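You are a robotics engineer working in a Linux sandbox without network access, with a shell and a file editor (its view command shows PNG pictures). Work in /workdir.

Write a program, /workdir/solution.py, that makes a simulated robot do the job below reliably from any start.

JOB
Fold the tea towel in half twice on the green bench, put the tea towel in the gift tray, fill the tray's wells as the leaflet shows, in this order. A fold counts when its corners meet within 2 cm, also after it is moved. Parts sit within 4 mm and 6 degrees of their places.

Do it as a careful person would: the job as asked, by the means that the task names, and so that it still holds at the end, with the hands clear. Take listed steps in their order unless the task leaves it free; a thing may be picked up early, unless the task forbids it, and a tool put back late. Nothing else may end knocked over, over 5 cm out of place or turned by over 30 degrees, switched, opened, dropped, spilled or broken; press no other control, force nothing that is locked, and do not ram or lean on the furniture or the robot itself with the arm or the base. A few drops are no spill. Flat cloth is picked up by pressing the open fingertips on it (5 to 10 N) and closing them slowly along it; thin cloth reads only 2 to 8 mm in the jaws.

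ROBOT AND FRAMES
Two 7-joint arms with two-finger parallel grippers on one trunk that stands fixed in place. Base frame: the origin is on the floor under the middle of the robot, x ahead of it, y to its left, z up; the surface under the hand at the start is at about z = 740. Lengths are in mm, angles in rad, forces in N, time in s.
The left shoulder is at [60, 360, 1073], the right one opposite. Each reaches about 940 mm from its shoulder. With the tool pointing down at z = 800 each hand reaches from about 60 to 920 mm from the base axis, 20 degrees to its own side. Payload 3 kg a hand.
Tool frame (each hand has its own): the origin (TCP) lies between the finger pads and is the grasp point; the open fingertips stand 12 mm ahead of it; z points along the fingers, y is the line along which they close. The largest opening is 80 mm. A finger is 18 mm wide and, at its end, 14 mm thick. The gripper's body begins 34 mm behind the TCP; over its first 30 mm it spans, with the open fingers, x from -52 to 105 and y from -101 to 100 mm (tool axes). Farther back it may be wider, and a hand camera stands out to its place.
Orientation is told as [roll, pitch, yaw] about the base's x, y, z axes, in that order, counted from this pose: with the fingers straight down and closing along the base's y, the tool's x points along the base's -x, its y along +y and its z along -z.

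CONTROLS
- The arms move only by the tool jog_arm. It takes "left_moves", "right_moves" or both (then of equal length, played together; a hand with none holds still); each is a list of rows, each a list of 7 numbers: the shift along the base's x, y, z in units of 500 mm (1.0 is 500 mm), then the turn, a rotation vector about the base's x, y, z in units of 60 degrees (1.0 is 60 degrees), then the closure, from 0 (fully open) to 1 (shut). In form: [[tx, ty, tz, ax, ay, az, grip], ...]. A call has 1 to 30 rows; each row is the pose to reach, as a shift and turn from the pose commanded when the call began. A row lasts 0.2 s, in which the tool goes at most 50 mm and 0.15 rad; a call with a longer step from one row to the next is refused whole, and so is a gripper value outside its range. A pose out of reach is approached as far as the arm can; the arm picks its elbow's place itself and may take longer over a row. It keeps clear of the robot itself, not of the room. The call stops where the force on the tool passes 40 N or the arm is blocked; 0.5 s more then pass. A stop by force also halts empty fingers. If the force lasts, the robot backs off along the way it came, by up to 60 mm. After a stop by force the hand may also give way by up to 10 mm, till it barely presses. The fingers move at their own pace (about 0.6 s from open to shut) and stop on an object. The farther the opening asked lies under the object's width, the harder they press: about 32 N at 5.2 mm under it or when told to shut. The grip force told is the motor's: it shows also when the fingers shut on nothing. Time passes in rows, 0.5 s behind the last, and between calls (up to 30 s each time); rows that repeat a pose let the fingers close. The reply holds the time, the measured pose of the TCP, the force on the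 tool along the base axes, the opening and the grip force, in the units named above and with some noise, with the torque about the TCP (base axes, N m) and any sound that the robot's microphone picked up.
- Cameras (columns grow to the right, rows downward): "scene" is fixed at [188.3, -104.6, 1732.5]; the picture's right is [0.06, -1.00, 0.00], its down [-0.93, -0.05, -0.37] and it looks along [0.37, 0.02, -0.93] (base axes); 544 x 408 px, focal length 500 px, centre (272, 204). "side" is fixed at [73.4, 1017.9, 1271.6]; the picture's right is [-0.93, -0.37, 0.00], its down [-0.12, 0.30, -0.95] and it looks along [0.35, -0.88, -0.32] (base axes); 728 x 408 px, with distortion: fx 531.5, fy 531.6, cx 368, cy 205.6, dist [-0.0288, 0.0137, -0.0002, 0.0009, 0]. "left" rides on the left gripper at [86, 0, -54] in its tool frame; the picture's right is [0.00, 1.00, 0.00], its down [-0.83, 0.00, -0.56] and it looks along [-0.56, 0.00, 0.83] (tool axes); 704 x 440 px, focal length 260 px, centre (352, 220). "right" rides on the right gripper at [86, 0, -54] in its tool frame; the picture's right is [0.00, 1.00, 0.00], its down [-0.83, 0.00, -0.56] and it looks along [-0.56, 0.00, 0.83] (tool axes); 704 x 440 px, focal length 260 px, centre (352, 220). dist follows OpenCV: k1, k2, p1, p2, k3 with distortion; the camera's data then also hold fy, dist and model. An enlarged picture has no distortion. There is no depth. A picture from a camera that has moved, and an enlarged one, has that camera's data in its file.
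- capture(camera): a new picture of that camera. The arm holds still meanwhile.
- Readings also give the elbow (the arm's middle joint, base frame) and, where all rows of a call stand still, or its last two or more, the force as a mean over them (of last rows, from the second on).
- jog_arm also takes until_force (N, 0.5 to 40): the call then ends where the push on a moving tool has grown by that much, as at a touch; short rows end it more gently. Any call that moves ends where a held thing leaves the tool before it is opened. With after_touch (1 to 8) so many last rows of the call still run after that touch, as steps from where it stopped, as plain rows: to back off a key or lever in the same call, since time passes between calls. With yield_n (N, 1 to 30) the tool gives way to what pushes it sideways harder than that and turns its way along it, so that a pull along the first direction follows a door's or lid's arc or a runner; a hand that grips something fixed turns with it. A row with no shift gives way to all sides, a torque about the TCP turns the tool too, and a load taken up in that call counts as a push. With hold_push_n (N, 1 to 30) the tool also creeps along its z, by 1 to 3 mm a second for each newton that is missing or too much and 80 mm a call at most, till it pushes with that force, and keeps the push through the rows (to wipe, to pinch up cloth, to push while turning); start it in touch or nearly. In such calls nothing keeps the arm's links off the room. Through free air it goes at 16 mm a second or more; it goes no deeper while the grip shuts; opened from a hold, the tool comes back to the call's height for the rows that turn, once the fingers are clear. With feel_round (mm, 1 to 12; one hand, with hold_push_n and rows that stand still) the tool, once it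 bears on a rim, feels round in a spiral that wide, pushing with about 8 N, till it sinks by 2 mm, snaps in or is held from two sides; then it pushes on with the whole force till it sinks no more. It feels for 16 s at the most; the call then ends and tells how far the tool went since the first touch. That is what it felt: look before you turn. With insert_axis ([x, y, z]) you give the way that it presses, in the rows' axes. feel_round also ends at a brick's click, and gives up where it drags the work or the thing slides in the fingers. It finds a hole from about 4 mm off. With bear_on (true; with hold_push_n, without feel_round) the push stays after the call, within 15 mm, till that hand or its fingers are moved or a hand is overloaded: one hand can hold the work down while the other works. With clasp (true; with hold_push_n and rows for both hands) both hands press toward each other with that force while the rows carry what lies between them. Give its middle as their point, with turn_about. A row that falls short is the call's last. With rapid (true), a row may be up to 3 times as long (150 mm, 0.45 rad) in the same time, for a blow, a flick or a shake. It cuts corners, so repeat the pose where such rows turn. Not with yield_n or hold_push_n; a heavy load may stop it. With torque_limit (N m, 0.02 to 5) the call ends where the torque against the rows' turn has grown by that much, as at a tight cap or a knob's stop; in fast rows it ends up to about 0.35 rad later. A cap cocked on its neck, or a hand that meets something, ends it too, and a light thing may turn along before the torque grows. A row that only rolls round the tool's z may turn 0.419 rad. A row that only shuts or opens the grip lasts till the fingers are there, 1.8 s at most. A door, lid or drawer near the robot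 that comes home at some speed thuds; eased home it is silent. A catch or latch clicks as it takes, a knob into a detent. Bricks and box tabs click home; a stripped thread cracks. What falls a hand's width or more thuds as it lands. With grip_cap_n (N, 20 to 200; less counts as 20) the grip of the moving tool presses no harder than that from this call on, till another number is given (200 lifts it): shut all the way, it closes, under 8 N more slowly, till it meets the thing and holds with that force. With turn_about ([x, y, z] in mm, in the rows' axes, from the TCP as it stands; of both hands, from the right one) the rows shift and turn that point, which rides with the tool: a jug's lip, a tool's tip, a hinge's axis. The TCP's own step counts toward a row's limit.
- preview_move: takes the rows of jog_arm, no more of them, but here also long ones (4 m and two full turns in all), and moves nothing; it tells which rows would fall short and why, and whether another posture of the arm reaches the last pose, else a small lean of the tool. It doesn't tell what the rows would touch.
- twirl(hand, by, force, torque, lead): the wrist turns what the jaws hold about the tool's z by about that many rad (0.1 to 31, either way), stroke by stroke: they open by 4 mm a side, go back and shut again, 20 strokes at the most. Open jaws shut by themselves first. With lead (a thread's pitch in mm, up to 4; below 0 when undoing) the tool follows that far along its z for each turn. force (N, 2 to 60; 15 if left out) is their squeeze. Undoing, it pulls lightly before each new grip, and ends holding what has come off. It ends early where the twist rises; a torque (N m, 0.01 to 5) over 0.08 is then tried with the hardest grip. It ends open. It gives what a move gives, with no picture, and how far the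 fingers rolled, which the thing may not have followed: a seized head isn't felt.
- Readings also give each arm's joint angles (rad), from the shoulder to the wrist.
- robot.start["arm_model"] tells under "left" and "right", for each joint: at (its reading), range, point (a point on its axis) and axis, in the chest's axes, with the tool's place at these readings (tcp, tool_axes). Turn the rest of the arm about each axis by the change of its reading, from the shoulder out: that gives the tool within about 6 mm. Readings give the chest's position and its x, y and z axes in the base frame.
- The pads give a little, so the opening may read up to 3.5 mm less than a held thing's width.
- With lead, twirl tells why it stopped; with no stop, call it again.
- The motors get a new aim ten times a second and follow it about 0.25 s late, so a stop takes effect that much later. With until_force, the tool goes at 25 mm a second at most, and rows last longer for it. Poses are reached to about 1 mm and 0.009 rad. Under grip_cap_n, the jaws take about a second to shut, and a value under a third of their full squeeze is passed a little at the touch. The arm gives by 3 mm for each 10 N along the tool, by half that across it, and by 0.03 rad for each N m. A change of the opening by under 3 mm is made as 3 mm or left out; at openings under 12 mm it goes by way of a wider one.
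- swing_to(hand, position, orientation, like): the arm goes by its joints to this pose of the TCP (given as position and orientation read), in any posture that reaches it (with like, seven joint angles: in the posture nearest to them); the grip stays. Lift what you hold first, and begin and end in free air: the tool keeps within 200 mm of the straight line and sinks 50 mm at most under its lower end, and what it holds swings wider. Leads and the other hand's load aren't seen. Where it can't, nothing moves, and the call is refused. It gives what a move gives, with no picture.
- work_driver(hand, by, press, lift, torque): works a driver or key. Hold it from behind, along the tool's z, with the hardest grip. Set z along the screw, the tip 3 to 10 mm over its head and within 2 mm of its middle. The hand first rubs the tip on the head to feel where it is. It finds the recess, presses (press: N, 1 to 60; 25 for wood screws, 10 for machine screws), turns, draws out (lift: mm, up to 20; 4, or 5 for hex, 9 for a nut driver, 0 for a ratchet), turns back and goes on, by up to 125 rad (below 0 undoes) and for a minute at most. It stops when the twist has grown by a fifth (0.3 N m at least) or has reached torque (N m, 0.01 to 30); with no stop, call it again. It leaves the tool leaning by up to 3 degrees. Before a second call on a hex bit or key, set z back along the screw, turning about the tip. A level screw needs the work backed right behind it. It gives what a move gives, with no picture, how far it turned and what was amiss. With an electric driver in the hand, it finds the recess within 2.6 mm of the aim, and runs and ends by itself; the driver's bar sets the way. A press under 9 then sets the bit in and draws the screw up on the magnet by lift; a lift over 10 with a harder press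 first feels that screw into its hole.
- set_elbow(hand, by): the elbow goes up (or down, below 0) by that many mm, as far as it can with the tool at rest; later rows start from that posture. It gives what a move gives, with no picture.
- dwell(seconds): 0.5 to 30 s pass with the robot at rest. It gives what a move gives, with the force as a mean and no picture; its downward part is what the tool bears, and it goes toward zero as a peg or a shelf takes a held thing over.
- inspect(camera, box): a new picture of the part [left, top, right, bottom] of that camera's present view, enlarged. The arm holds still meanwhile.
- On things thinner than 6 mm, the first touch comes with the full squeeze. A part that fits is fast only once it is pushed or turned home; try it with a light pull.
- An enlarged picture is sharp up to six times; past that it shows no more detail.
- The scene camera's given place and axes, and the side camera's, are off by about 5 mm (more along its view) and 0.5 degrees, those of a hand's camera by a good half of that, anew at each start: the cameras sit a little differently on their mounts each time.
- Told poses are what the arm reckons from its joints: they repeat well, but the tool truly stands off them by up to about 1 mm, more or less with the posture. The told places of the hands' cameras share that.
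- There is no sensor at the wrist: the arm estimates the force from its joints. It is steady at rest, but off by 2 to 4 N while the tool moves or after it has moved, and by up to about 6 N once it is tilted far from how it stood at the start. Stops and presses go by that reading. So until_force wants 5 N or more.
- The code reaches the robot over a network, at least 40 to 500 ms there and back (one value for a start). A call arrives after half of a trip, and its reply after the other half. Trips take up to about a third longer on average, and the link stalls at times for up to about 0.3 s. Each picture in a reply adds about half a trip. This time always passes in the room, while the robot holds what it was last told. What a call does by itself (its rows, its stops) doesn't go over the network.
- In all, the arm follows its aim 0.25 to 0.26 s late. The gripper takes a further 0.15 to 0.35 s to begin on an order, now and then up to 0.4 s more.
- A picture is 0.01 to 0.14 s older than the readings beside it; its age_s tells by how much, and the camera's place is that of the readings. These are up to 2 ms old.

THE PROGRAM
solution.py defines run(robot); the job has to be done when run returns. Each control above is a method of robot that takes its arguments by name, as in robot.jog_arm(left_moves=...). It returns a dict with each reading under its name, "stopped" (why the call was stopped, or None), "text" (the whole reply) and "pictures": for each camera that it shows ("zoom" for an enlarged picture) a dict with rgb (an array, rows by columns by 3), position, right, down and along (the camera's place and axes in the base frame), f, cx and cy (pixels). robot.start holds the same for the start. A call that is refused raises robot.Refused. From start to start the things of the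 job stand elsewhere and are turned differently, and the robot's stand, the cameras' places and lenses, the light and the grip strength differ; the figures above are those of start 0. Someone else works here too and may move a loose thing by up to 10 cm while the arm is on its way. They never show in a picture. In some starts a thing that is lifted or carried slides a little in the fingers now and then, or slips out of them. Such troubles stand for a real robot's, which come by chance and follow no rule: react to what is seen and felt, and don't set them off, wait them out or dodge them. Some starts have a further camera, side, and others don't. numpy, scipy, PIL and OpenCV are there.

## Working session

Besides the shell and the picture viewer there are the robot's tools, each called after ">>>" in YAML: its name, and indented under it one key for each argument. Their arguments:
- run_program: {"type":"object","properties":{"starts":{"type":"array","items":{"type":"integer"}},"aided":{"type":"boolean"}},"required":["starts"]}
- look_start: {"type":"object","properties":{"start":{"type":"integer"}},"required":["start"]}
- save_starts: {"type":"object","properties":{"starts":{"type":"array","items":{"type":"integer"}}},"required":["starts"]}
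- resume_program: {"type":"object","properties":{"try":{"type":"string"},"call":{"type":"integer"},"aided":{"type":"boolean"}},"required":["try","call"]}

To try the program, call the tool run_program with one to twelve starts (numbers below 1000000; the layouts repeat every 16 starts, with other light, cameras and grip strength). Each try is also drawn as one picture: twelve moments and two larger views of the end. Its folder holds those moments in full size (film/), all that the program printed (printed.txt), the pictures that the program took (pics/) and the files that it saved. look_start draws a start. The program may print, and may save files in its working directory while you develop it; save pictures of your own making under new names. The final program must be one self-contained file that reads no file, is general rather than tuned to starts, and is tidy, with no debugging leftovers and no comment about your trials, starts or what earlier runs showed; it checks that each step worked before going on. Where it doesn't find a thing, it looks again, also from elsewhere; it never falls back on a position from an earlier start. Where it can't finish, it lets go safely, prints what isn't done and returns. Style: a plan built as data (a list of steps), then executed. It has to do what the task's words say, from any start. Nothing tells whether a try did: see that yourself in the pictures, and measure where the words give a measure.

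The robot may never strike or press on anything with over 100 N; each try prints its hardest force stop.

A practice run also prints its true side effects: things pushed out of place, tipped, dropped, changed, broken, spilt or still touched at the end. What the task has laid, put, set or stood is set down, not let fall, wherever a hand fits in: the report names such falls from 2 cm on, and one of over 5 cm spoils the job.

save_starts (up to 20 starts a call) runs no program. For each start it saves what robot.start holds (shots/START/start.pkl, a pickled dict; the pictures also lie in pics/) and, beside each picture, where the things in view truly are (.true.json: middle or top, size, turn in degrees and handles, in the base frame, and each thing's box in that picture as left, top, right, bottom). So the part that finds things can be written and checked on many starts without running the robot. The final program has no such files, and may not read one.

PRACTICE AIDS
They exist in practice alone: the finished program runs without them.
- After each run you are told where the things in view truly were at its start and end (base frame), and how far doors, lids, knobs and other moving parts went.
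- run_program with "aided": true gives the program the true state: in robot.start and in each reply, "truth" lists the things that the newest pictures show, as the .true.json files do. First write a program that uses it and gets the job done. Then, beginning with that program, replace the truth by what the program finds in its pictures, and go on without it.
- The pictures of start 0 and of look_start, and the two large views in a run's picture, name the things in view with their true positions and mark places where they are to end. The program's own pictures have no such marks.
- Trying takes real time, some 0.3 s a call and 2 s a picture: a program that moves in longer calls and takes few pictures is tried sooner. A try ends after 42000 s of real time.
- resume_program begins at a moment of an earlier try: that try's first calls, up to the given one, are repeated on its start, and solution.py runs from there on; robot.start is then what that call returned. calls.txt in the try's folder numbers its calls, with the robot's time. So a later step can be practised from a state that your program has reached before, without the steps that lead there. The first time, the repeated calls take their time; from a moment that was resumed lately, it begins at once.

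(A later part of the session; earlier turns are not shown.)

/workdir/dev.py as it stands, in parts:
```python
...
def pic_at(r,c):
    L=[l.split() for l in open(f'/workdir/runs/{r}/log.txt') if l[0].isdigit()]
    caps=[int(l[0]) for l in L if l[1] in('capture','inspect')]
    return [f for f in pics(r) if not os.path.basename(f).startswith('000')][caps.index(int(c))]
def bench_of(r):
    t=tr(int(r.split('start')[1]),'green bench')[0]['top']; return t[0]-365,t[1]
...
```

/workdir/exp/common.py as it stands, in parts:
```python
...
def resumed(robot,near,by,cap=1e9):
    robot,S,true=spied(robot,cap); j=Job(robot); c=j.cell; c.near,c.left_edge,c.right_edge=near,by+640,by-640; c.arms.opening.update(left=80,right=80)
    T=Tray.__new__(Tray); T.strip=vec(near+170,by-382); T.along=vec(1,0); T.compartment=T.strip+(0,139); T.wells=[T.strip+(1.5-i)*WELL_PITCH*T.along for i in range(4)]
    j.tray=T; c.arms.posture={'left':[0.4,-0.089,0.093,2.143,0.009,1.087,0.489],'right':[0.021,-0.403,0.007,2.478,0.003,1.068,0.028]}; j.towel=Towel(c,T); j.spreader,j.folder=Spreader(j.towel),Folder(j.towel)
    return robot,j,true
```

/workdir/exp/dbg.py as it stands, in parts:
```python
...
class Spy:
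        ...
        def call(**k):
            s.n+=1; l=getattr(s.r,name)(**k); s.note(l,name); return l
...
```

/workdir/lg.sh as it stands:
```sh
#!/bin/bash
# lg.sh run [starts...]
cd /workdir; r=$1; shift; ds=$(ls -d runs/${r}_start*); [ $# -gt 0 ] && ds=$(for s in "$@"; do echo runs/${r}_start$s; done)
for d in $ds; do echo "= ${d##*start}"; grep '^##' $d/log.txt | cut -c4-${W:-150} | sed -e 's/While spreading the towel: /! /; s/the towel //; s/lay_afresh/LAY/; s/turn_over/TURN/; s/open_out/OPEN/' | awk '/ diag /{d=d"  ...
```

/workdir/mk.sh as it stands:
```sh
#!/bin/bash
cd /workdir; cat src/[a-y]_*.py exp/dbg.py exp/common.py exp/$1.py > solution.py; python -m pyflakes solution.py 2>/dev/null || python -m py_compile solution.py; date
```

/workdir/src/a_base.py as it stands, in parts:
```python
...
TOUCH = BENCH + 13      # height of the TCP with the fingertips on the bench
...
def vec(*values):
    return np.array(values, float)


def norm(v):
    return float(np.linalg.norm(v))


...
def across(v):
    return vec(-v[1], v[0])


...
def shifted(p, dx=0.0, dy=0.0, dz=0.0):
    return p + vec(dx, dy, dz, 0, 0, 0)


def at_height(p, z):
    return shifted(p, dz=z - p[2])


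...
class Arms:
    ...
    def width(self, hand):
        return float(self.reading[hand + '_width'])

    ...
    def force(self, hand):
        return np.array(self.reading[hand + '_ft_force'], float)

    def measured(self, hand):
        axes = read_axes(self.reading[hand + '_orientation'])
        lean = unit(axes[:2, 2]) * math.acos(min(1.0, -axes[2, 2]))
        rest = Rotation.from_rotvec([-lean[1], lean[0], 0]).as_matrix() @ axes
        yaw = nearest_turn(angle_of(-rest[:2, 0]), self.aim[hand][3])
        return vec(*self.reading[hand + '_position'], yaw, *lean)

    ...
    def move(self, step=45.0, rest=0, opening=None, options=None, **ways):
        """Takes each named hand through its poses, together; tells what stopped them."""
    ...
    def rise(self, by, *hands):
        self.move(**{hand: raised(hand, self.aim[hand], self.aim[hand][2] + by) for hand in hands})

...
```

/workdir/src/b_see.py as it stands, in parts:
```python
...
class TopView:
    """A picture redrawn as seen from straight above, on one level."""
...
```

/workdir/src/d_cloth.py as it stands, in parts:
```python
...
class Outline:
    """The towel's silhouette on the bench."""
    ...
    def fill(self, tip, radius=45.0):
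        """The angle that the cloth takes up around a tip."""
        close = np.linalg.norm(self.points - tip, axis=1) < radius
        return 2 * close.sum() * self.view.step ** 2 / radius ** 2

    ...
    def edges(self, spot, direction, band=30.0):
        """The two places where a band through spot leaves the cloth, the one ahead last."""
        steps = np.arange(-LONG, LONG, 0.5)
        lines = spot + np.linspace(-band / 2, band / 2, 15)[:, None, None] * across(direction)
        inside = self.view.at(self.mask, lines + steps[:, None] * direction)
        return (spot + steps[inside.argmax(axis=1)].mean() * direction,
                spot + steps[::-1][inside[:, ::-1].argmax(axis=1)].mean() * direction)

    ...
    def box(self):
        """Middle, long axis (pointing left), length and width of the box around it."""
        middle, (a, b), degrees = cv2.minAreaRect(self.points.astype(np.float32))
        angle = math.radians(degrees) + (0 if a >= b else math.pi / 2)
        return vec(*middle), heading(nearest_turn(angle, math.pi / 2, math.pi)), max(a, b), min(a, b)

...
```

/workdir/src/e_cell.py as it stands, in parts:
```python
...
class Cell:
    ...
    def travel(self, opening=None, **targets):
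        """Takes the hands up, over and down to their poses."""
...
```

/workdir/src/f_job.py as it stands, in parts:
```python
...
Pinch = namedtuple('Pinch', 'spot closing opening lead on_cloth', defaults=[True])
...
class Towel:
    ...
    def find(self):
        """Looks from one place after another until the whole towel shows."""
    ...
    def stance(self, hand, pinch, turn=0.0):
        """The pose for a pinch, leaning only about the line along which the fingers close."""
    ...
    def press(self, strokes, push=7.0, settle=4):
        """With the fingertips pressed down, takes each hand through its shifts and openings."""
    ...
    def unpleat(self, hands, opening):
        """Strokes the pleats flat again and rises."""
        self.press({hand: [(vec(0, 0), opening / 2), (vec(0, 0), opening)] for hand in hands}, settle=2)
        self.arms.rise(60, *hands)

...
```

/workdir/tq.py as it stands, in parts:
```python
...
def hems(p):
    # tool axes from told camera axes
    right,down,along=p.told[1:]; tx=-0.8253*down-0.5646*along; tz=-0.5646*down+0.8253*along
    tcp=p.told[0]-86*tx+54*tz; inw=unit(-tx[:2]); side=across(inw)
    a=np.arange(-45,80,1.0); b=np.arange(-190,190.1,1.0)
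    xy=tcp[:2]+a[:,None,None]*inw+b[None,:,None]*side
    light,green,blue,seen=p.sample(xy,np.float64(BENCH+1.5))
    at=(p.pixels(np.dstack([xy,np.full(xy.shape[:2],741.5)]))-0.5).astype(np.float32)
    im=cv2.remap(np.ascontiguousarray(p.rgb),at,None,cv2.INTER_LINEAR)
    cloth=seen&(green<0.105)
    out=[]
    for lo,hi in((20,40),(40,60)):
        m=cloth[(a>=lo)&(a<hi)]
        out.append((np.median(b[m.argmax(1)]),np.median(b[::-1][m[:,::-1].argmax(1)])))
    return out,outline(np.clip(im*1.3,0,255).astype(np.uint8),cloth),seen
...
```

View /workdir/v/a.png

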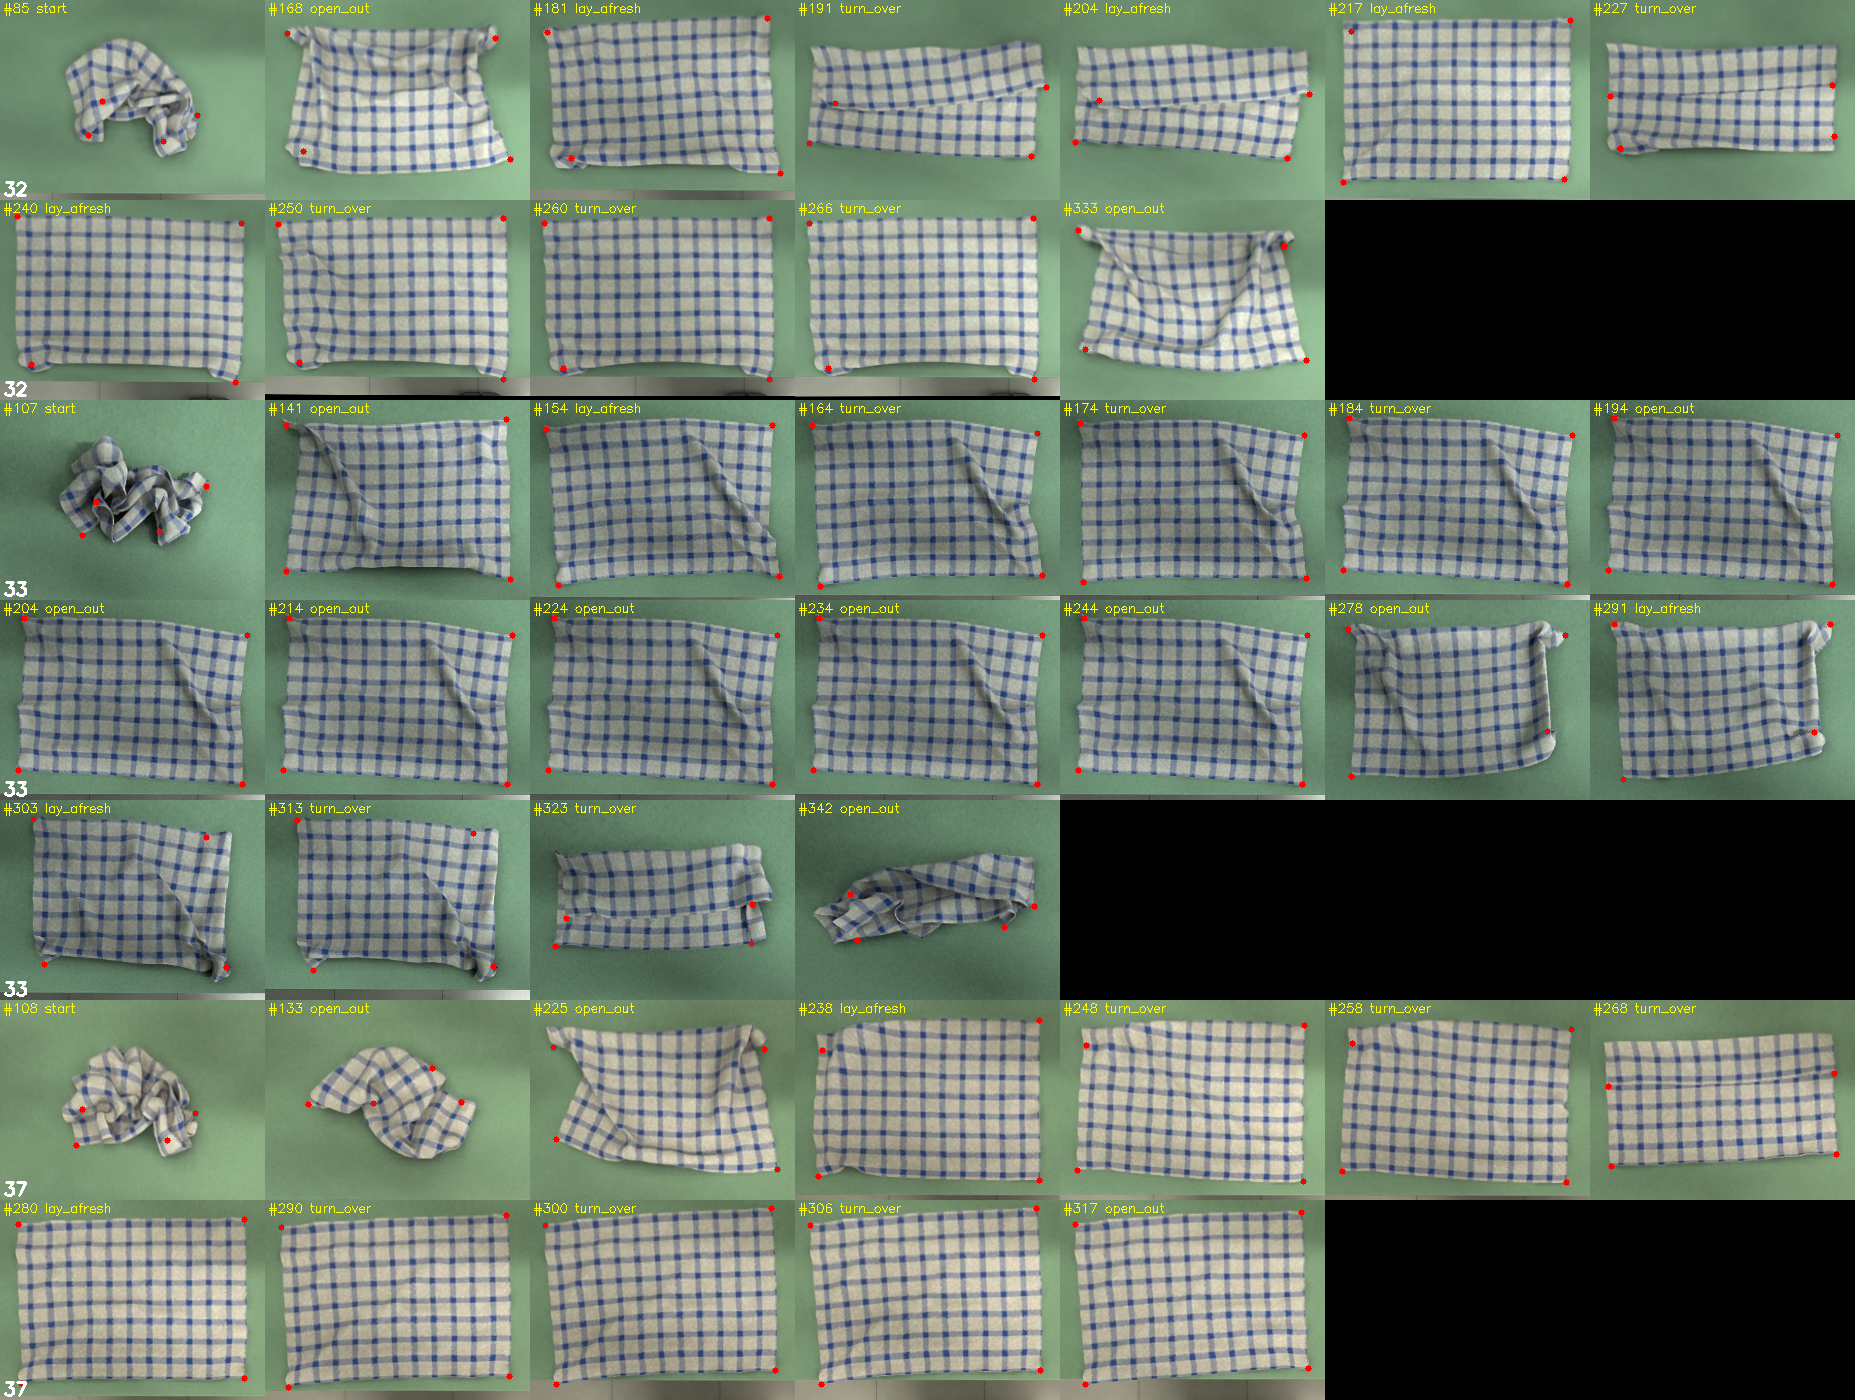

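```bash
cd /workdir && cat > pl.py <<'EOF'
import sys,glob,re
run,pat=sys.argv[1],sys.argv[2]
for d in sorted(glob.glob(f'runs/{run}_start*')):
    out=[]
    for l in open(d+'/log.txt'):
        if re.search(pat,l):
            m=re.findall(r'\| [lr] \[(\S+) (\S+) (\S+)\] F\[(\S+) (\S+) (\S+)\] w(\S+)',l)
            out.append(l.split()[0]+':'+'/'.join(f"z{int(x[2])-750}F{x[5]}w{x[6]}" for x in m))
    print(d.split('start')[1],' '.join(out))
EOF
python pl.py 062 'turn_over>pleat>press'; sed -n '/^155 /,/^160 /p' runs/062_start33/log.txt | cut -c1-220; grep -n "^157\|^158" runs/062_start33/calls.txt | cut -c1-900
```

```text
32 184:z4F4w2.4/z5F7w8.2 220:z4F4w2.4/z4F8w2.4 243:z4F29w2.5/z-12F2w0.0 253:z4F6w2.6/z2F7w0.0
33 157:z4F6w0.0/z4F7w2.3 167:z4F7w0.0/z4F7w3.0 177:z4F3w0.0/z6F6w2.7 306:z4F6w0.0/z5F8w2.3 316:z4F7w2.3/z5F6w4.2
34 267:z4F6w2.3/z5F7w6.2
35 138:z4F5w0.0/z-2F-1w0.0 149:z4F7w2.7/z-46F6w0.0 160:z4F8w2.4/z-13F-1w0.0 234:z5F6w2.4/z4F8w3.7 258:z4F6w0.0/z4F8w2.4 269:z4F7w7.1/z4F7w2.7
36 250:z4F5w2.5/z4F7w3.2 274:z4F7w0.0/z4F8w2.5 284:z4F7w3.2/z4F7w3.2
37 241:z4F9w0.0/z4F7w2.3 251:z4F8w1.1/z4F6w7.6 261:z4F7w2.3/z4F8w2.7 283:z4F4w0.0/z4F7w2.3 293:z4F9w0.4/z4F7w2.7
39 185:z4F5w2.5/z4F6w4.9 208:z4F12w2.5/z4F6w2.7 231:z4F4w2.5/z4F6w2.5 254:z4F4w2.9/z4F7w2.5 276:z4F8w2.5/z4F7w2.5
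41 231:z5F8w2.4/z4F8w2.6 253:z4F6w2.6/z4F6w0.0 263:z4F6w2.6/z-38F2w0.0 273:z4F4w2.2/z-14F1w0.0
42 273:z4F2w0.0/z5F8w3.1 283:z4F7w2.7/z5F7w9.0
44 287:z4F2w29.7/z5F-0w31.9
46 231:z4F10w2.5/z6F7w4.7 253:z4F3w2.5/z5F7w2.5 275:z4F7w5.4/z5F7w3.6 297:z5F7w3.2/z5F6w2.5 319:z4F3w2.5/z5F8w2.5
47 253:z6F7w6.2/z4F7w2.9 276:z4F3w2.4/z4F8w2.4 299:z4F5w2.4/z4F6w2.6
155 jog_arm turn_over>come_down>travel t=368  | l [431 519 953] F[0 1 2] w50.2 J0.1,-0.3,-0.5,-0.2,-1.8 | r [452 131 953] F[1 -1 2] w49.8 J0.6,0.4,0.3,-0.2,-0.6
156 jog_arm turn_over>come_down>follow t=370  | l [431 520 761] F[-1 1 1] w50.2 J-0.1,0.4,-0.2,0.5,-2.3 | r [452 131 761] F[1 -2 1] w49.8 J0.7,0.7,0.2,-0.3,-0.5
157 jog_arm turn_over>pleat>press t=374  | l [431 519 754] F[1 -0 6] w0.0 J-0.1,0.4,-0.2,0.6,-2.3 | r [451 132 754] F[3 -2 7] w2.3 J0.7,0.8,0.2,-0.3,-0.5
      [660 548 745] [347 534 746] [382 84 742] [635 95 741] open 0.89 top 764.0
158 jog_arm turn_over>unpleat>press t=376  | l [432 520 754] F[1 0 7] w52.8 J-0.1,0.4,-0.2,0.5,-2.3 | r [452 132 754] F[2 -1 6] w53.6 J0.7,0.8,0.2,-0.3,-0.5
      [661 547 746] [340 531 747] [364 85 741] [644 97 741] open 0.92 top 763.0
159 jog_arm turn_over>unpleat>rise t=377  | l [431 520 811] F[1 -0 1] w53.6 J0.1,0.2,-0.4,0.3,-2.1 | r [452 130 810] F[0 -2 0] w54.3 J0.7,0.6,0.3,-0.3,-0.6
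      [661 547 746] [340 531 745] [361 87 742] [645 97 741] open 0.92 top 762.0
## #159 377s While spreading the towel: the towel is not between the fingers.
160 jog_arm spread>put_down>let_go t=378  | l [431 519 811] F[1 -0 1] w53.6 J0.1,0.2,-0.4,0.3,-2.2 | r [452 131 810] F[0 -2 0] w54.3 J0.7,0.6,0.3,-0.3,-0.6
157:157 373.5 s jog_arm
158:158 375.9 s jog_arm
```

```bash
cd /workdir && cat > cl.py <<'EOF'
# cl.py run start call [call...]: the call's line with the corners before and after
import sys,re
run=sys.argv[1]
for a in sys.argv[2:]:
    s,cs=a.split(':')
    L=open(f'runs/{run}_start{s}/log.txt').read().split('\n')
    for c in cs.split(','):
        i=[k for k,l in enumerate(L) if l.startswith(c+' ')][0]
        b=[l for l in L[:i] if l.startswith('      ')][-1]; n=L[i+1] if L[i+1].startswith('      ') else b
        P=lambda l:[[int(float(v)) for v in x.split()] for x in re.findall(r'\[([^\]]*)\]',l)]
        m=re.findall(r'\| [lr] (\[[^\]]*\]) (F\[[^\]]*\]) (w\S+)',L[i])
        print(s,c,' | '.join(' '.join(x) for x in m),L[i].split('|')[0].split('t=')[-1][4:60],'::',' '.join(f"({p[0]},{p[1]}){q[0]-p[0]:+d},{q[1]-p[1]:+d}" for p,q in zip(P(b),P(n))))
EOF
python cl.py 062 33:157,167,177,306 37:241,251,261,283,293 36:274,284 42:273 35:258,149 32:243,253 41:253,263 39:208,231 44:287
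```

```text
33 157 [431 519 754] F[1 -0 6] w0.0 | [451 132 754] F[3 -2 7] w2.3   :: (658,556)+2,-8 (345,533)+2,+1 (364,91)+18,-7 (665,104)-30,-9
33 167 [425 519 754] F[-0 1 7] w0.0 | [440 116 754] F[2 -0 7] w3.0   :: (661,547)+3,-5 (340,531)+0,+1 (361,87)+26,-1 (645,97)-18,-7
33 177 [431 512 754] F[1 -1 3] w0.0 | [435 120 756] F[2 -3 6] w2.7   :: (665,541)+3,-3 (347,534)+0,+1 (357,88)+6,+1 (641,94)-2,-6
33 306 [475 456 754] F[0 0 6] w0.0 | [445 115 755] F[0 -2 8] w2.3   :: (372,89)+5,+1 (633,129)-17,-8 (668,474)+0,-4 (379,453)-3,-2
37 241 [505 478 754] F[-0 0 9] w0.0 | [478 64 754] F[-1 2 7] w2.3   :: (400,46)+59,+3 (719,46)-16,-6 (659,480)+1,+2 (408,487)+2,+1
37 251 [502 471 754] F[1 0 8] w1.1 | [474 63 754] F[-1 4 6] w7.6   :: (399,46)+26,-4 (711,43)-22,-12 (670,479)+3,-3 (421,497)+4,-1
37 261 [500 471 754] F[-1 1 7] w2.3 | [472 68 754] F[-0 2 8] w2.7   :: (397,47)+32,+0 (703,36)-24,-10 (674,475)-8,-4 (419,495)+17,+2
37 283 [481 441 754] F[0 2 4] w0.0 | [483 35 754] F[-1 1 7] w2.3   :: (725,18)-18,-11 (407,17)+21,+0 (397,464)-1,-1 (714,470)+2,-9
37 293 [462 436 754] F[-0 2 9] w0.4 | [478 37 754] F[1 1 7] w2.7   :: (721,23)-18,-8 (400,18)+23,+1 (378,459)+12,+5 (697,473)-3,-3
36 274 [395 597 754] F[0 -2 7] w0.0 | [369 190 754] F[-1 -0 8] w2.5   :: (578,634)-3,-2 (320,580)+4,+1 (287,169)+26,-7 (599,179)-10,-3
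36 284 [392 597 754] F[-1 -2 7] w3.2 | [364 195 754] F[-0 1 7] w3.2   :: (575,633)-22,+4 (323,584)+33,-9 (285,168)+33,-4 (599,181)-22,+1
42 273 [385 541 754] F[2 0 2] w0.0 | [384 150 755] F[1 -0 8] w3.1   :: (303,114)+30,-4 (592,146)-18,-8 (550,547)+1,-5 (298,553)+3,+3
35 258 [522 402 754] F[-1 0 6] w0.0 | [516 -1 754] F[1 0 8] w2.4   :: (750,-34)-17,-9 (439,-16)+25,-5 (439,430)+0,+0 (755,409)+1,-4
35 149 [538 352 754] F[0 -0 7] w2.7 | [218 -28 704] F[-2 -1 6] w0.0   :: (411,-43)+4,+2 (671,-74)+9,+15 (721,369)-18,+21 (497,366)+21,-19
32 243 [426 481 754] F[-6 -1 29] w2.5 | [241 67 738] F[-0 -1 2] w0.0   :: (319,68)-2,+6 (637,57)+1,+18 (651,504)-22,+21 (355,476)+23,+3
32 253 [417 486 754] F[-0 1 6] w2.6 | [108 72 752] F[1 -2 7] w0.0   :: (317,74)+0,+0 (638,75)+0,+0 (627,525)+1,-1 (352,482)+11,+0
41 253 [530 378 754] F[-0 -2 6] w2.6 | [517 -26 754] F[-0 0 6] w0.0   :: (452,386)+11,+17 (749,398)-15,+5 (752,-53)-3,+3 (431,-41)+2,+0
41 263 [523 371 754] F[0 -2 6] w2.6 | [210 -25 712] F[1 -1 2] w0.0   :: (446,387)+31,+19 (746,394)-19,+18 (742,-56)+1,+22 (418,-36)+1,+2
39 208 [387 559 754] F[-1 -1 12] w2.5 | [394 142 754] F[-0 -0 6] w2.7   :: (633,127)-36,-13 (312,130)+22,-3 (307,580)+18,-3 (622,581)-13,-14
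39 231 [387 580 754] F[-1 -0 4] w2.5 | [400 170 754] F[-1 -0 6] w2.5   :: (322,148)+22,+0 (642,164)-19,-5 (626,609)-17,+2 (305,598)+23,+5
44 287 [373 526 754] F[0 -0 2] w29.7 | [393 124 755] F[0 -1 -0] w31.9 stopped in row 5 (left hand): the force on the tool pass :: (309,92)+11,-3 (621,115)-3,-2 (602,564)-3,+1 (304,523)+1,+0
```

```bash
cd /workdir && for a in 41:41 44:41 44:113 47:63 46:84; do s=${a%:*}; c=${a#*:}; grep -E "^($c|$((c+1))|$((c+2))|$((c+3))) " runs/062_start$s/log.txt | sed -e 's/| l [^|]*//; s/ J.*//' | cut -c1-230; echo; done; grep -h "lower copper cup 15" -B4 runs/062_start3[47]/log.txt | sed -e 's/| l [^|]*//; s/ J.*//' | cut -c1-200; cat runs/062_start41/printed.txt | tail -5 | cut -c1-400
```

```text
41 jog_arm set_aside>bring>set_jaws t=78  | r [806 -439 889] F[1 2 0] w31.5
42 jog_arm <genexpr>>set_aside>bring t=79 stopped in row 6 (right hand): the held thing left the tool; the commanded pose is now the measured one | r [777 -489 941] F[1 2 2] w0.0
43 jog_arm put_back>release>set_jaws t=81  | r [777 -489 941] F[1 3 1] w54.6
44 jog_arm let_go>put_back>release t=82  | r [777 -489 1011] F[0 1 -2] w54.6

41 jog_arm set_aside>bring>set_jaws t=76  | r [620 -82 889] F[-1 1 -1] w31.5
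42 jog_arm <genexpr>>set_aside>bring t=77 stopped in row 4 (right hand): the held thing left the tool; the commanded pose is now the measured one | r [619 -110 941] F[0 -0 -0] w0.0
43 jog_arm put_back>release>set_jaws t=78  | r [619 -111 941] F[-0 -1 -0] w54.8
44 jog_arm let_go>put_back>release t=79  | r [619 -111 1011] F[-1 -0 -1] w54.8

113 jog_arm set_aside>bring>set_jaws t=216  | r [707 -138 791] F[0 0 -1] w48.4
114 jog_arm <genexpr>>set_aside>bring t=218 stopped in row 10 (right hand): the held thing left the tool; the commanded pose is now the measured one | r [622 -240 842] F[-1 0 -1] w24.0
115 jog_arm let_go>put_back t=221  | r [707 -138 807] F[-1 -1 -1] w0.0
116 jog_arm let_go>put_back>lower t=222  | r [707 -138 787] F[-0 -1 -0] w0.0

63 jog_arm set_aside>bring>set_jaws t=120  | r [660 33 791] F[1 -1 -1] w49.4
64 jog_arm <genexpr>>set_aside>bring t=121 stopped in row 5 (right hand): the held thing left the tool; the commanded pose is now the measured one | r [645 -10 842] F[1 0 -1] w0.0
65 jog_arm put_back>release>set_jaws t=123  | r [646 -10 842] F[1 0 -1] w71.3
66 jog_arm let_go>put_back>release t=124  | r [646 -10 913] F[1 2 -1] w71.3

84 jog_arm <genexpr>>set_aside>bring t=170  | r [613 74 791] F[0 0 0] w70.9
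85 jog_arm set_aside>bring>set_jaws t=172  | r [613 73 791] F[-1 1 0] w0.0
86 jog_arm put_back>release>set_jaws t=174  | r [613 73 791] F[-1 1 0] w71.3
87 jog_arm let_go>put_back>release t=175  | r [613 73 860] F[-1 0 -1] w71.3

42 jog_arm <genexpr>>set_aside>bring t=84  | r [740 -406 842] F[-1 1 -0] w48.9
43 jog_arm <genexpr>>set_aside>bring t=86  | r [734 -498 807] F[-0 1 -0] w48.1
44 jog_arm <genexpr>>set_aside>lower t=87 stopped in row 3 (right hand): the force on the tool changed by as much as was asked; the commanded pose now lies on the row's line, as far along as the tool 
45 jog_arm <genexpr>>set_aside>lower t=88 stopped in row 3 (right hand): the force on the tool changed by as much as was asked; the commanded pose now lies on the row's line, as far along as the tool 
## #45 88s  lower copper cup 15.5
--
64 jog_arm <genexpr>>set_aside>bring t=135  | r [587 -457 841] F[0 2 -2] w49.0
65 jog_arm <genexpr>>set_aside>bring t=137  | r [570 -566 806] F[0 1 0] w47.9
66 jog_arm <genexpr>>set_aside>lower t=138 stopped in row 2 (right hand): the force on the tool changed by as much as was asked; the commanded pose now lies on the row's line, as far along as the tool
67 jog_arm <genexpr>>set_aside>lower t=140 stopped in row 3 (right hand): the force on the tool changed by as much as was asked; the commanded pose now lies on the row's line, as far along as the tool
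## #67 140s  lower copper cup 15.4
```

```bash
cd /workdir && cat > exp/v1.py <<'EOF'
def run(robot):
    robot,j,true=resumed(robot,330,50); t,s=j.towel,j.spreader; A=t.arms
    o=t.find(); m,ax,L,W=o.box()
    def trial(hand,spot,closing,ladder):
        p=t.stance(hand,Pinch(spot,closing,50,closing)); out=[]
        for push,rows,w in ladder:
            A.opening[hand]=w
            if not out: t.cell.travel(**{hand:shifted(p,dz=3)})
            else: A.move(rest=3,**{hand:shifted(p,dz=3)})
            f0=A.force(hand)[2]
            t.press({hand:[(vec(0,0),w*k) for k in np.linspace(1,0,rows+1)[1:]]},push=push)
            out.append(f"P{push}r{rows}w{w}:{A.width(hand)}(f{f0:.0f}>{A.force(hand)[2]:.0f} z{A.measured(hand)[2]:.1f})")
            if A.width(hand)>1.4: t.unpleat([hand],w+4); break
            A.move(**{hand:shifted(p,dz=3)})
        else: A.rise(60,hand)
        print(hand,spot.round(),*out)
    lad=[(7,2,50),(7,10,50),(11,2,50),(16,2,50),(4,2,50)]
    try:
        for k in 80,0,-80:
            trial('left',o.edges(m+k*across(ax),ax)[1]-20*ax,across(ax),lad)
        for k in 150,50:
            trial('left',o.edges(m+k*ax,across(ax))[1]-20*across(ax),ax,lad)
            trial('left',o.edges(m+k*ax,across(ax))[0]+20*across(ax),ax,lad)
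    except Exception: print('CRASH',traceback.format_exc()[-600:])
EOF
./mk.sh v1
```

```text
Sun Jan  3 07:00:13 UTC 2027
```

>>> resume_program:
  try: "062_start33"
  call: 154
  aided: true

```text
start 33: the program ran to its end; ended at 529 s after 66 calls; force stops 2, the hardest at 59 N; side effects: none; picture: runs/063_start33/film.png
truly, at the start (base frame, mm): tea towel middle [582.0, 227.0, 761.0], its own corners [[524.0, 174.0, 741.0], [620.0, 85.0, 760.0], [581.0, 300.0, 741.0], [516.0, 327.0, 741.0]], 23% lying open; green bench top [695.0, 50.0, 740.0], turned 90.0 degrees; gift tray top [500.0, -193.0, 744.0], turned 90.0 degrees; copper cup middle [716.0, -289.0, 770.0], turned -160.0 degrees; copper cup middle [691.0, -25.0, 770.0], turned 61.0 degrees; tea tin middle [722.0, -112.0, 775.0], turned 131.0 degrees; pocket flask middle [613.0, 61.0, 820.0], turned 61.0 degrees; gift tray middle [500.0, -230.0, 757.0], turned -90.0 degrees
truly, at the end (base frame, mm): tea towel middle [492.0, 378.0, 743.0], its own corners [[613.0, 610.0, 748.0], [297.0, 550.0, 735.0], [357.0, 163.0, 744.0], [677.0, 187.0, 741.0]], 90% lying open; green bench top [695.0, 50.0, 740.0], turned 90.0 degrees; gift tray top [500.0, -193.0, 744.0], turned 90.0 degrees; copper cup middle [716.0, -289.0, 770.0], turned -160.0 degrees; copper cup middle [403.0, -484.0, 770.0], turned 65.0 degrees; tea tin middle [503.0, -513.0, 775.0], turned 135.0 degrees; pocket flask middle [663.0, -514.0, 820.0], turned 61.0 degrees
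```

```bash
cd /workdir && W=400 ./lg.sh 063
```

```text
= 33
#2 start 457x327 a96 k[11,6,2,24] N8 F-2 R19 L6 z[6,4,0,6] 
#15 left [428. 518.] P7r2w50:0.0(f3>4 z757.4) P7r10w50:0.0(f2>7 z754.1) P11r2w50:0.0(f1>8 z754.0) P16r2w50:13.3(f-1>4 z754.4)
#22 left [508. 521.] P7r2w50:0.0(f2>2 z757.5) P7r10w50:2.7(f1>5 z753.8)
#29 left [587. 527.] P7r2w50:0.0(f4>3 z755.1) P7r10w50:2.7(f1>7 z754.0)
#36 left [374. 466.] P7r2w50:0.0(f2>7 z753.8) P7r10w50:2.3(f1>8 z753.8)
#49 left [650. 478.] P7r2w50:0.0(f2>2 z754.0) P7r10w50:0.0(f0>6 z753.7) P11r2w50:0.0(f-1>11 z753.8) P16r2w50:7.6(f0>16 z753.7)
#59 left [383. 366.] P7r2w50:0.0(f2>3 z755.7) P7r10w50:0.0(f0>6 z753.7) P11r2w50:1.5(f1>6 z754.0)
#66 left [656. 379.] P7r2w50:0.0(f2>2 z754.4) P7r10w50:2.3(f-1>8 z753.9)
```

```bash
cd /workdir && python - <<'EOF'
s=open('exp/v1.py').read()
s=s.replace("            f0=A.force(hand)[2]\n","            A.move(step=4,**{hand:at_height(p,TOUCH+0.5)}); f0=A.force(hand)[2]\n")
s=s.replace("lad=[(7,2,50),(7,10,50),(11,2,50),(16,2,50),(4,2,50)]","lad=[(11,2,50),(11,8,50),(15,2,50),(20,2,50)]")
open('exp/v1.py','w').write(s)
EOF
./mk.sh v1
```

```text
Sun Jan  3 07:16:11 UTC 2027
```

>>> resume_program:
  try: "062_start33"
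  call: 154
  aided: true

```text
start 33: the program ran to its end; ended at 467 s after 37 calls; force stops 1, the hardest at 57 N; side effects: none; picture: runs/064_start33/film.png
truly, at the start (base frame, mm): tea towel middle [582.0, 227.0, 761.0], its own corners [[524.0, 174.0, 741.0], [620.0, 85.0, 760.0], [581.0, 300.0, 741.0], [516.0, 327.0, 741.0]], 23% lying open; green bench top [695.0, 50.0, 740.0], turned 90.0 degrees; gift tray top [500.0, -193.0, 744.0], turned 90.0 degrees; copper cup middle [716.0, -289.0, 770.0], turned -160.0 degrees; copper cup middle [691.0, -25.0, 770.0], turned 61.0 degrees; tea tin middle [722.0, -112.0, 775.0], turned 131.0 degrees; pocket flask middle [613.0, 61.0, 820.0], turned 61.0 degrees; gift tray middle [500.0, -230.0, 757.0], turned -90.0 degrees
truly, at the end (base frame, mm): tea towel middle [516.0, 344.0, 742.0], its own corners [[668.0, 561.0, 747.0], [346.0, 554.0, 742.0], [371.0, 113.0, 745.0], [689.0, 142.0, 741.0]], 94% lying open; green bench top [695.0, 50.0, 740.0], turned 90.0 degrees; gift tray top [500.0, -193.0, 744.0], turned 90.0 degrees; copper cup middle [716.0, -289.0, 770.0], turned -160.0 degrees; copper cup middle [403.0, -484.0, 770.0], turned 65.0 degrees; tea tin middle [503.0, -513.0, 775.0], turned 135.0 degrees; pocket flask middle [663.0, -514.0, 820.0], turned 61.0 degrees
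```

```bash
cd /workdir && W=400 ./lg.sh 064
```

```text
= 33
#2 start 459x325 a96 k[12,6,2,22] N8 F-2 R19 L6 z[6,4,0,6] 
#7 left [429. 519.] P11r2w50:6.1(f2>11 z754.0)
#12 left [509. 522.] P11r2w50:2.7(f4>12 z753.9)
#17 left [588. 528.] P11r2w50:3.4(f7>11 z753.8)
#22 left [374. 466.] P11r2w50:25.1(f7>4 z754.0)
#27 left [650. 478.] P11r2w50:2.7(f3>11 z753.9)
#32 left [383. 367.] P11r2w50:2.3(f12>10 z753.9)
#37 left [656. 378.] P11r2w50:6.1(f4>12 z753.9)
```

```bash
cd /workdir && grep -h "passed" -B2 -A1 runs/06[2-4]_start*/log.txt runs/05*_start*/log.txt | sed -e 's/ J[-0-9.,]*//g; s/the force on the tool//; s/the commanded pose[^|]*//' | grep -v '^      ' | cut -c1-250
```

```text
253 jog_arm turn_over>pleat>press t=668  | l [417 486 754] F[-0 1 6] w2.6 | r [108 72 752] F[1 -2 7] w0.0
254 jog_arm turn_over>unpleat>press t=670 stopped in row 4 (right hand):  passed its limit at 40 N (the readings are from after the stop); | l [417 486 754] F[1 0 2] w64.3 | r [108 73 752] F[0 -3 2] w64.0
--
160 jog_arm turn_over>pleat>press t=454  | l [533 350 754] F[-1 1 8] w2.4 | r [186 -19 737] F[2 -0 -1] w0.0
161 jog_arm turn_over>unpleat>press t=460 stopped in row 4 (right hand):  passed its limit at 49 N (the readings are from after the stop) (hand on the robot's body); | l [533 350 754] F[1 -1 2] w74.5 | r [202 -31 730] F[5 -1 1] w66.0
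--
286 jog_arm turn_over>come_down>follow t=687  | l [372 526 761] F[-1 1 -0] w49.9 | r [392 123 759] F[1 -1 -1] w49.7
287 jog_arm turn_over>pleat>press t=688 stopped in row 5 (left hand):  passed its limit at 47 N (the readings are from after the stop); | l [373 526 754] F[0 -0 2] w29.7 | r [393 124 755] F[0 -1 -0] w31.9
--
12 jog_arm trial t=388  | l [427 518 759] F[1 1 -1] w50.2 | r [411 230 1106] F[2 -3 5] w79.8
13 jog_arm trial>press t=393 stopped in row 6 (left hand):  passed its limit at 59 N (the readings are from after the stop); | l [428 518 754] F[1 1 4] w13.3 | r [411 230 1106] F[1 -2 3] w79.8
14 jog_arm trial>unpleat>press t=393 stopped in row 1 (left hand):  passed its limit at 46 N (the readings are from after the stop); | l [428 518 754] F[0 1 7] w12.5 | r [411 230 1106] F[1 -2 3] w79.8
15 jog_arm trial>unpleat>rise t=395  | l [428 518 814] F[2 -0 -1] w54.3 | r [411 230 1106] F[2 -2 1] w79.8
--
18 jog_arm trial>travel t=413  | l [374 466 760] F[1 -0 2] w49.8 | r [411 231 1106] F[0 -2 3] w79.8
19 jog_arm trial t=414  | l [374 466 754] F[2 -0 7] w49.8 | r [411 231 1106] F[0 -2 3] w79.8
20 jog_arm trial>press t=416 stopped in row 5 (left hand):  passed its limit at 57 N (the readings are from after the stop); | l [373 466 754] F[2 1 4] w25.1 | r [411 231 1106] F[0 -2 3] w79.8
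--
## #83 s1 flip box 469 265 area 78 lack [10, 13, 18, 14] open 0.74 near 7 far -2 R 80 L 96 skew 12 z[18  8  1  5]
84 jog_arm sweep>travel t=235  | l [347 503 762] F[0 -1 -0] w6.7 | r [370 82 761] F[-2 -0 -1] w6.7
85 jog_arm sweep t=236 stopped in row 3 (left hand):  passed its limit at 48 N (the readings are from after the stop); | l [347 502 756] F[-1 0 4] w6.7 | r [370 84 756] F[-1 0 2] w0.0
--
23 jog_arm brush t=325  | l [359 343 787] F[-1 3 -2] w6.5 | r [419 -331 1077] F[-1 0 -0] w79.8
24 jog_arm brush>travel t=331  | l [380 661 1083] F[-1 2 -0] w80.2 | r [420 111 782] F[-1 0 -2] w5.3
25 jog_arm brush t=332 stopped in row 3 (right hand):  passed its limit at 50 N (the readings are from after the stop); | l [380 661 1083] F[-0 2 -1] w80.2 | r [420 111 754] F[0 0 2] w5.3
```

```bash
cd /workdir && cat > fl.py <<'EOF'
from dev import *
run=sys.argv[1]; rows=[]
for d in sorted(glob.glob(f'runs/{run}_start*')):
    r=d.split('/')[1]; near,by=bench_of(r)
    for l in open(d+'/log.txt'):
        m=re.match(r'## #(\d+) \d+s (\S+) \d+x\d+ a(\d+) \S+ (.*)',l)
        if m and int(m[3])>=95 and m[2]=='lay_afresh':
            o=Outline(TopView(P(pic_at(r,m[1])),(near-20,by-640),(near+428,by+660),step=1.5))
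            mid,ax,L,W=o.box(); ac=across(ax)
            c=[]
            for a,b in (-1,1),(1,1),(-1,-1),(1,-1):
                s=o.points@(a*ax+b*ac); c.append(o.points[s>s.max()-3].mean(0))
            f=lambda i,j,n:round(n-norm(c[i]-c[j]))
            reach=[round(770-np.ptp(o.points@(ax+b*ac))) for b in(1,-1)]
            print(r[9:],m[1],f"a{m[3]} N{f(0,1,450)} F{f(2,3,450)} R{f(0,2,320)} L{f(1,3,320)} D{f(0,3,552)},{f(1,2,552)} fill",[round(o.fill(x,30),2) for x in c],'| true',m[4])
EOF
python fl.py 062 | sed 's/np.float64//g; s/[()]//g'
```

```text
32 217 a101 N4 F-1 R7 L6 D12,-2 fill [2.36, 1.61, 1.91, 2.0] | true N8 F10 R3 L17 z[12,5,5,21] 
32 240 a95 N-3 F8 R-3 L26 D-14,32 fill [0.93, 2.47, 2.54, 2.08] | true N40 F3 R2 L23 z[0,0,0,0] 
33 154 a95 N6 F-5 R21 L5 D-2,18 fill [1.68, 1.86, 1.88, 1.54] | true N8 F-2 R19 L6 z[6,4,0,6] 
35 255 a101 N-1 F-2 R3 L-3 D10,-12 fill [2.04, 1.84, 2.06, 1.85] | true N4 F7 R8 L3 z[0,0,0,7] 
36 247 a99 N4 F5 R4 L44 D36,0 fill [1.84, 1.87, 1.78, 2.83] | true N7 F31 R-3 L43 z[6,11,6,0] 
37 238 a97 N10 F9 R6 L41 D25,18 fill [1.88, 2.02, 1.92, 1.88] | true N9 F12 R1 L69 z[2,0,2,0] 
37 280 a101 N3 F2 R4 L7 D9,1 fill [1.93, 1.83, 2.13, 1.95] | true N3 F-2 R2 L3 z[5,0,0,0] 
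39 182 a99 N8 F4 R7 L-1 D-6,20 fill [1.84, 1.99, 2.01, 1.95] | true N12 F4 R8 L-1 z[11,1,1,2] 
39 205 a102 N-5 F-5 R0 L8 D4,-7 fill [1.88, 1.86, 1.96, 1.97] | true N-0 F-4 R-1 L5 z[7,3,3,1] 
39 228 a103 N-3 F2 R-1 L0 D-4,2 fill [2.03, 1.88, 1.93, 1.98] | true N-0 F5 R-0 L-1 z[3,3,2,4] 
39 273 a99 N-4 F-1 R11 L-1 D-7,9 fill [1.53, 1.88, 1.84, 2.02] | true N6 F8 R24 L-3 z[13,6,22,3] 
41 250 a99 N9 F-3 R0 L18 D7,8 fill [1.82, 2.23, 2.06, 1.84] | true N22 F-1 R-1 L23 z[0,27,1,8] 
44 284 a97 N4 F4 R13 L17 D-4,28 fill [1.63, 2.66, 2.0, 1.85] | true N18 F1 R9 L20 z[9,0,0,5] 
46 228 a95 N-9 F22 R27 L6 D-3,34 fill [1.88, 1.76, 3.18, 1.5] | true N3 F7 R47 L7 z[1,15,0,7] 
46 250 a101 N3 F-1 R3 L0 D7,-4 fill [1.91, 1.6, 2.0, 2.02] | true N7 F-2 R3 L1 z[6,2,0,2] 
46 272 a101 N2 F-2 R0 L-1 D1,-3 fill [1.91, 1.71, 2.02, 1.52] | true N9 F-1 R-2 L-1 z[8,4,2,7] 
46 316 a99 N-7 F-12 R2 L53 D-3,19 fill [1.83, 1.96, 1.79, 1.48] | true N40 F-6 R10 L67 z[4,3,10,8] 
47 273 a99 N8 F15 R2 L17 D5,25 fill [1.74, 2.13, 2.38, 1.98] | true N11 F9 R4 L16 z[11,14,0,4] 
47 296 a96 N10 F0 R43 L12 D37,4 fill [2.48, 1.8, 2.26, 2.16] | true N10 F1 R41 L7 z[13,6,0,0] 
```

```bash
cd /workdir && grep -H "REACH" runs/062_start*/log.txt | sed -e 's/runs.062_start//; s/.log.txt//; s/ F\[[^]]*\]//g; s/hand out of reach, approached as far as the arm can://g; s/jog_arm//; s/ t=[0-9]*//; s/ w[0-9.]*//g' | cut -c1-270; grep -E "^(17[4-7]) " runs/062_start34/log.txt | sed -e 's/ F\[[^]]*\]//g; s/ J[-0-9.,]*//g'| cut -c1-250
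```

```text
32:261  turn_over>come_down>travel  | l [104 486 971] J-0.6,-1.1,-0.7,-0.4,-2.3 | r [108 71 965] J1.7,-0.2,-0.2,-0.1,-0.1 REACH left  row 22 (row 22: the armould meet the robot's body; short by 5.0 mm and 0.052 rad)
32:264  put_down>let_go>rise  | l [105 486 1004] J-0.6,-1.0,-0.7,-0.3,-2.4 | r [108 71 1015] J1.7,-0.3,-0.2,-0.1,-0.1 REACH left  row 2 (row 2: the armould meet the robot's body; short by 16.0 mm and 0.052 rad)
33:337  take_tips>pinch>travel  | l [536 589 762] J-0.7,0.6,0.2,-0.3,-1.8 | r [617 223 798] J0.7,1.5,-0.1,0.6,1.3 REACH right  row 8 (row 8: the arm is stretched; short by 25.0 mm and 0.035 rad)
34:175  take_tips>pinch>travel  | l [618 472 762] J-0.5,0.6,0.3,-0.4,-1.5 | r [593 282 885] J0.4,1.2,0.8,-0.7,-2.1 REACH right  row 16 (row 16: the armould meet the other arm; short by 0.0 mm and 0.14 rad)
36:143  open_out>draw_diagonal>travel  | l [464 656 762] J-2.7,-0.9,2.2,1.2,0.1 | r [458 190 1005] J0.3,0.6,0.8,-0.5,0.5 REACH right  row 14 (row 14: the armould meet the other arm; short by 44.0 mm and 0.07 rad)
36:174  open_out>rest>travel  | l [361 392 1106] J-1.2,-1.3,0.8,0.7,-0.9 | r [326 166 986] J0.3,0.3,0.8,-0.3,-0.3 REACH right  row 5 (row 5: the armould meet the other arm; short by 11.0 mm and 0.0 rad)
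36:182  open_out>draw_diagonal>travel  | l [464 656 762] J-2.4,-1.5,1.8,1.7,0.1 | r [450 63 1024] J0.4,0.1,0.4,-0.1,0.3 REACH right  row 11 (row 11: the armould meet the other arm; short by 41.0 mm and 0.052 rad)
36:185  put_down>let_go>rise  | l [465 656 797] J-2.4,-1.5,1.8,1.6,0.1 | r [449 63 1024] J0.4,0.1,0.4,-0.1,0.3 REACH left  row 2 (row 2: the armould meet the other arm; short by 15.0 mm and 0.0 rad)
36:186  find>overview>travel  | l [465 656 797] J-2.4,-1.5,1.8,1.6,0.1 | r [449 63 1024] J0.4,0.1,0.4,-0.1,0.3 REACH left  row 1 (row 1: the armould meet the other arm; short by 41.0 mm and 0.0 rad)
36:187  find>overview>travel  | l [465 656 797] J-2.4,-1.5,1.8,1.6,0.1 | r [449 63 1024] J0.4,0.1,0.4,-0.1,0.3 REACH left  row 1 (row 1: the armould meet the other arm; short by 41.0 mm and 0.0 rad)
36:188  find>overview>travel  | l [465 656 797] J-2.4,-1.5,1.8,1.6,0.1 | r [449 63 1024] J0.4,0.1,0.4,-0.1,0.3 REACH left  row 1 (row 1: the armould meet the other arm; short by 41.0 mm and 0.0 rad)
36:189  find>overview>travel  | l [465 656 797] J-2.4,-1.5,1.8,1.6,0.1 | r [449 63 1024] J0.4,0.1,0.4,-0.1,0.3 REACH left  row 1 (row 1: the armould meet the other arm; short by 41.0 mm and 0.0 rad)
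36:190  let_go>rest>travel  | l [465 656 797] J-2.4,-1.5,1.8,1.6,0.1 | r [449 63 1024] J0.4,0.1,0.4,-0.1,0.3 REACH left  row 1 (row 1: the armould meet the other arm; short by 41.0 mm and 0.0 rad)
37:301  turn_over>come_down>travel  | l [155 446 976] J-0.6,-0.9,-0.2,-0.1,-2.2 | r [167 29 963] J0.8,-0.3,0.5,0.2,-0.5 REACH left  row 22 (row 22: the armould meet the other arm; short by 12.0 mm and 0.122 rad)
42:185  open_out>draw_diagonal>travel  | l [485 648 764] J-2.7,-0.9,2.2,1.2,-2.9 | r [479 192 1004] J0.3,0.7,0.8,-0.5,0.4 REACH right  row 14 (row 14: the armould meet the other arm; short by 33.0 mm and 0.052 rad)
42:189  find>overview>travel  | l [406 657 1060] J-1.9,-0.6,1.1,0.5,-1.5 | r [396 259 1076] J0.3,0.9,1.3,-0.9,1.2 REACH right  row 14 (row 14: the armould meet the other arm; short by 9.0 mm and 0.035 rad)
174 capture take_tips>close_look>outline
175 jog_arm take_tips>pinch>travel t=442  | l [618 472 762] w4.4 | r [593 282 885] w56.9 REACH right hand out of reach, approached as far as the arm can: row 16 (row 16: the arm would meet the other arm; short by 0.0 mm and 0.14 rad)
177 jog_arm let_go>put_down>let_go t=443  | l [618 472 762] w4.4 | r [593 282 886] w56.9
```

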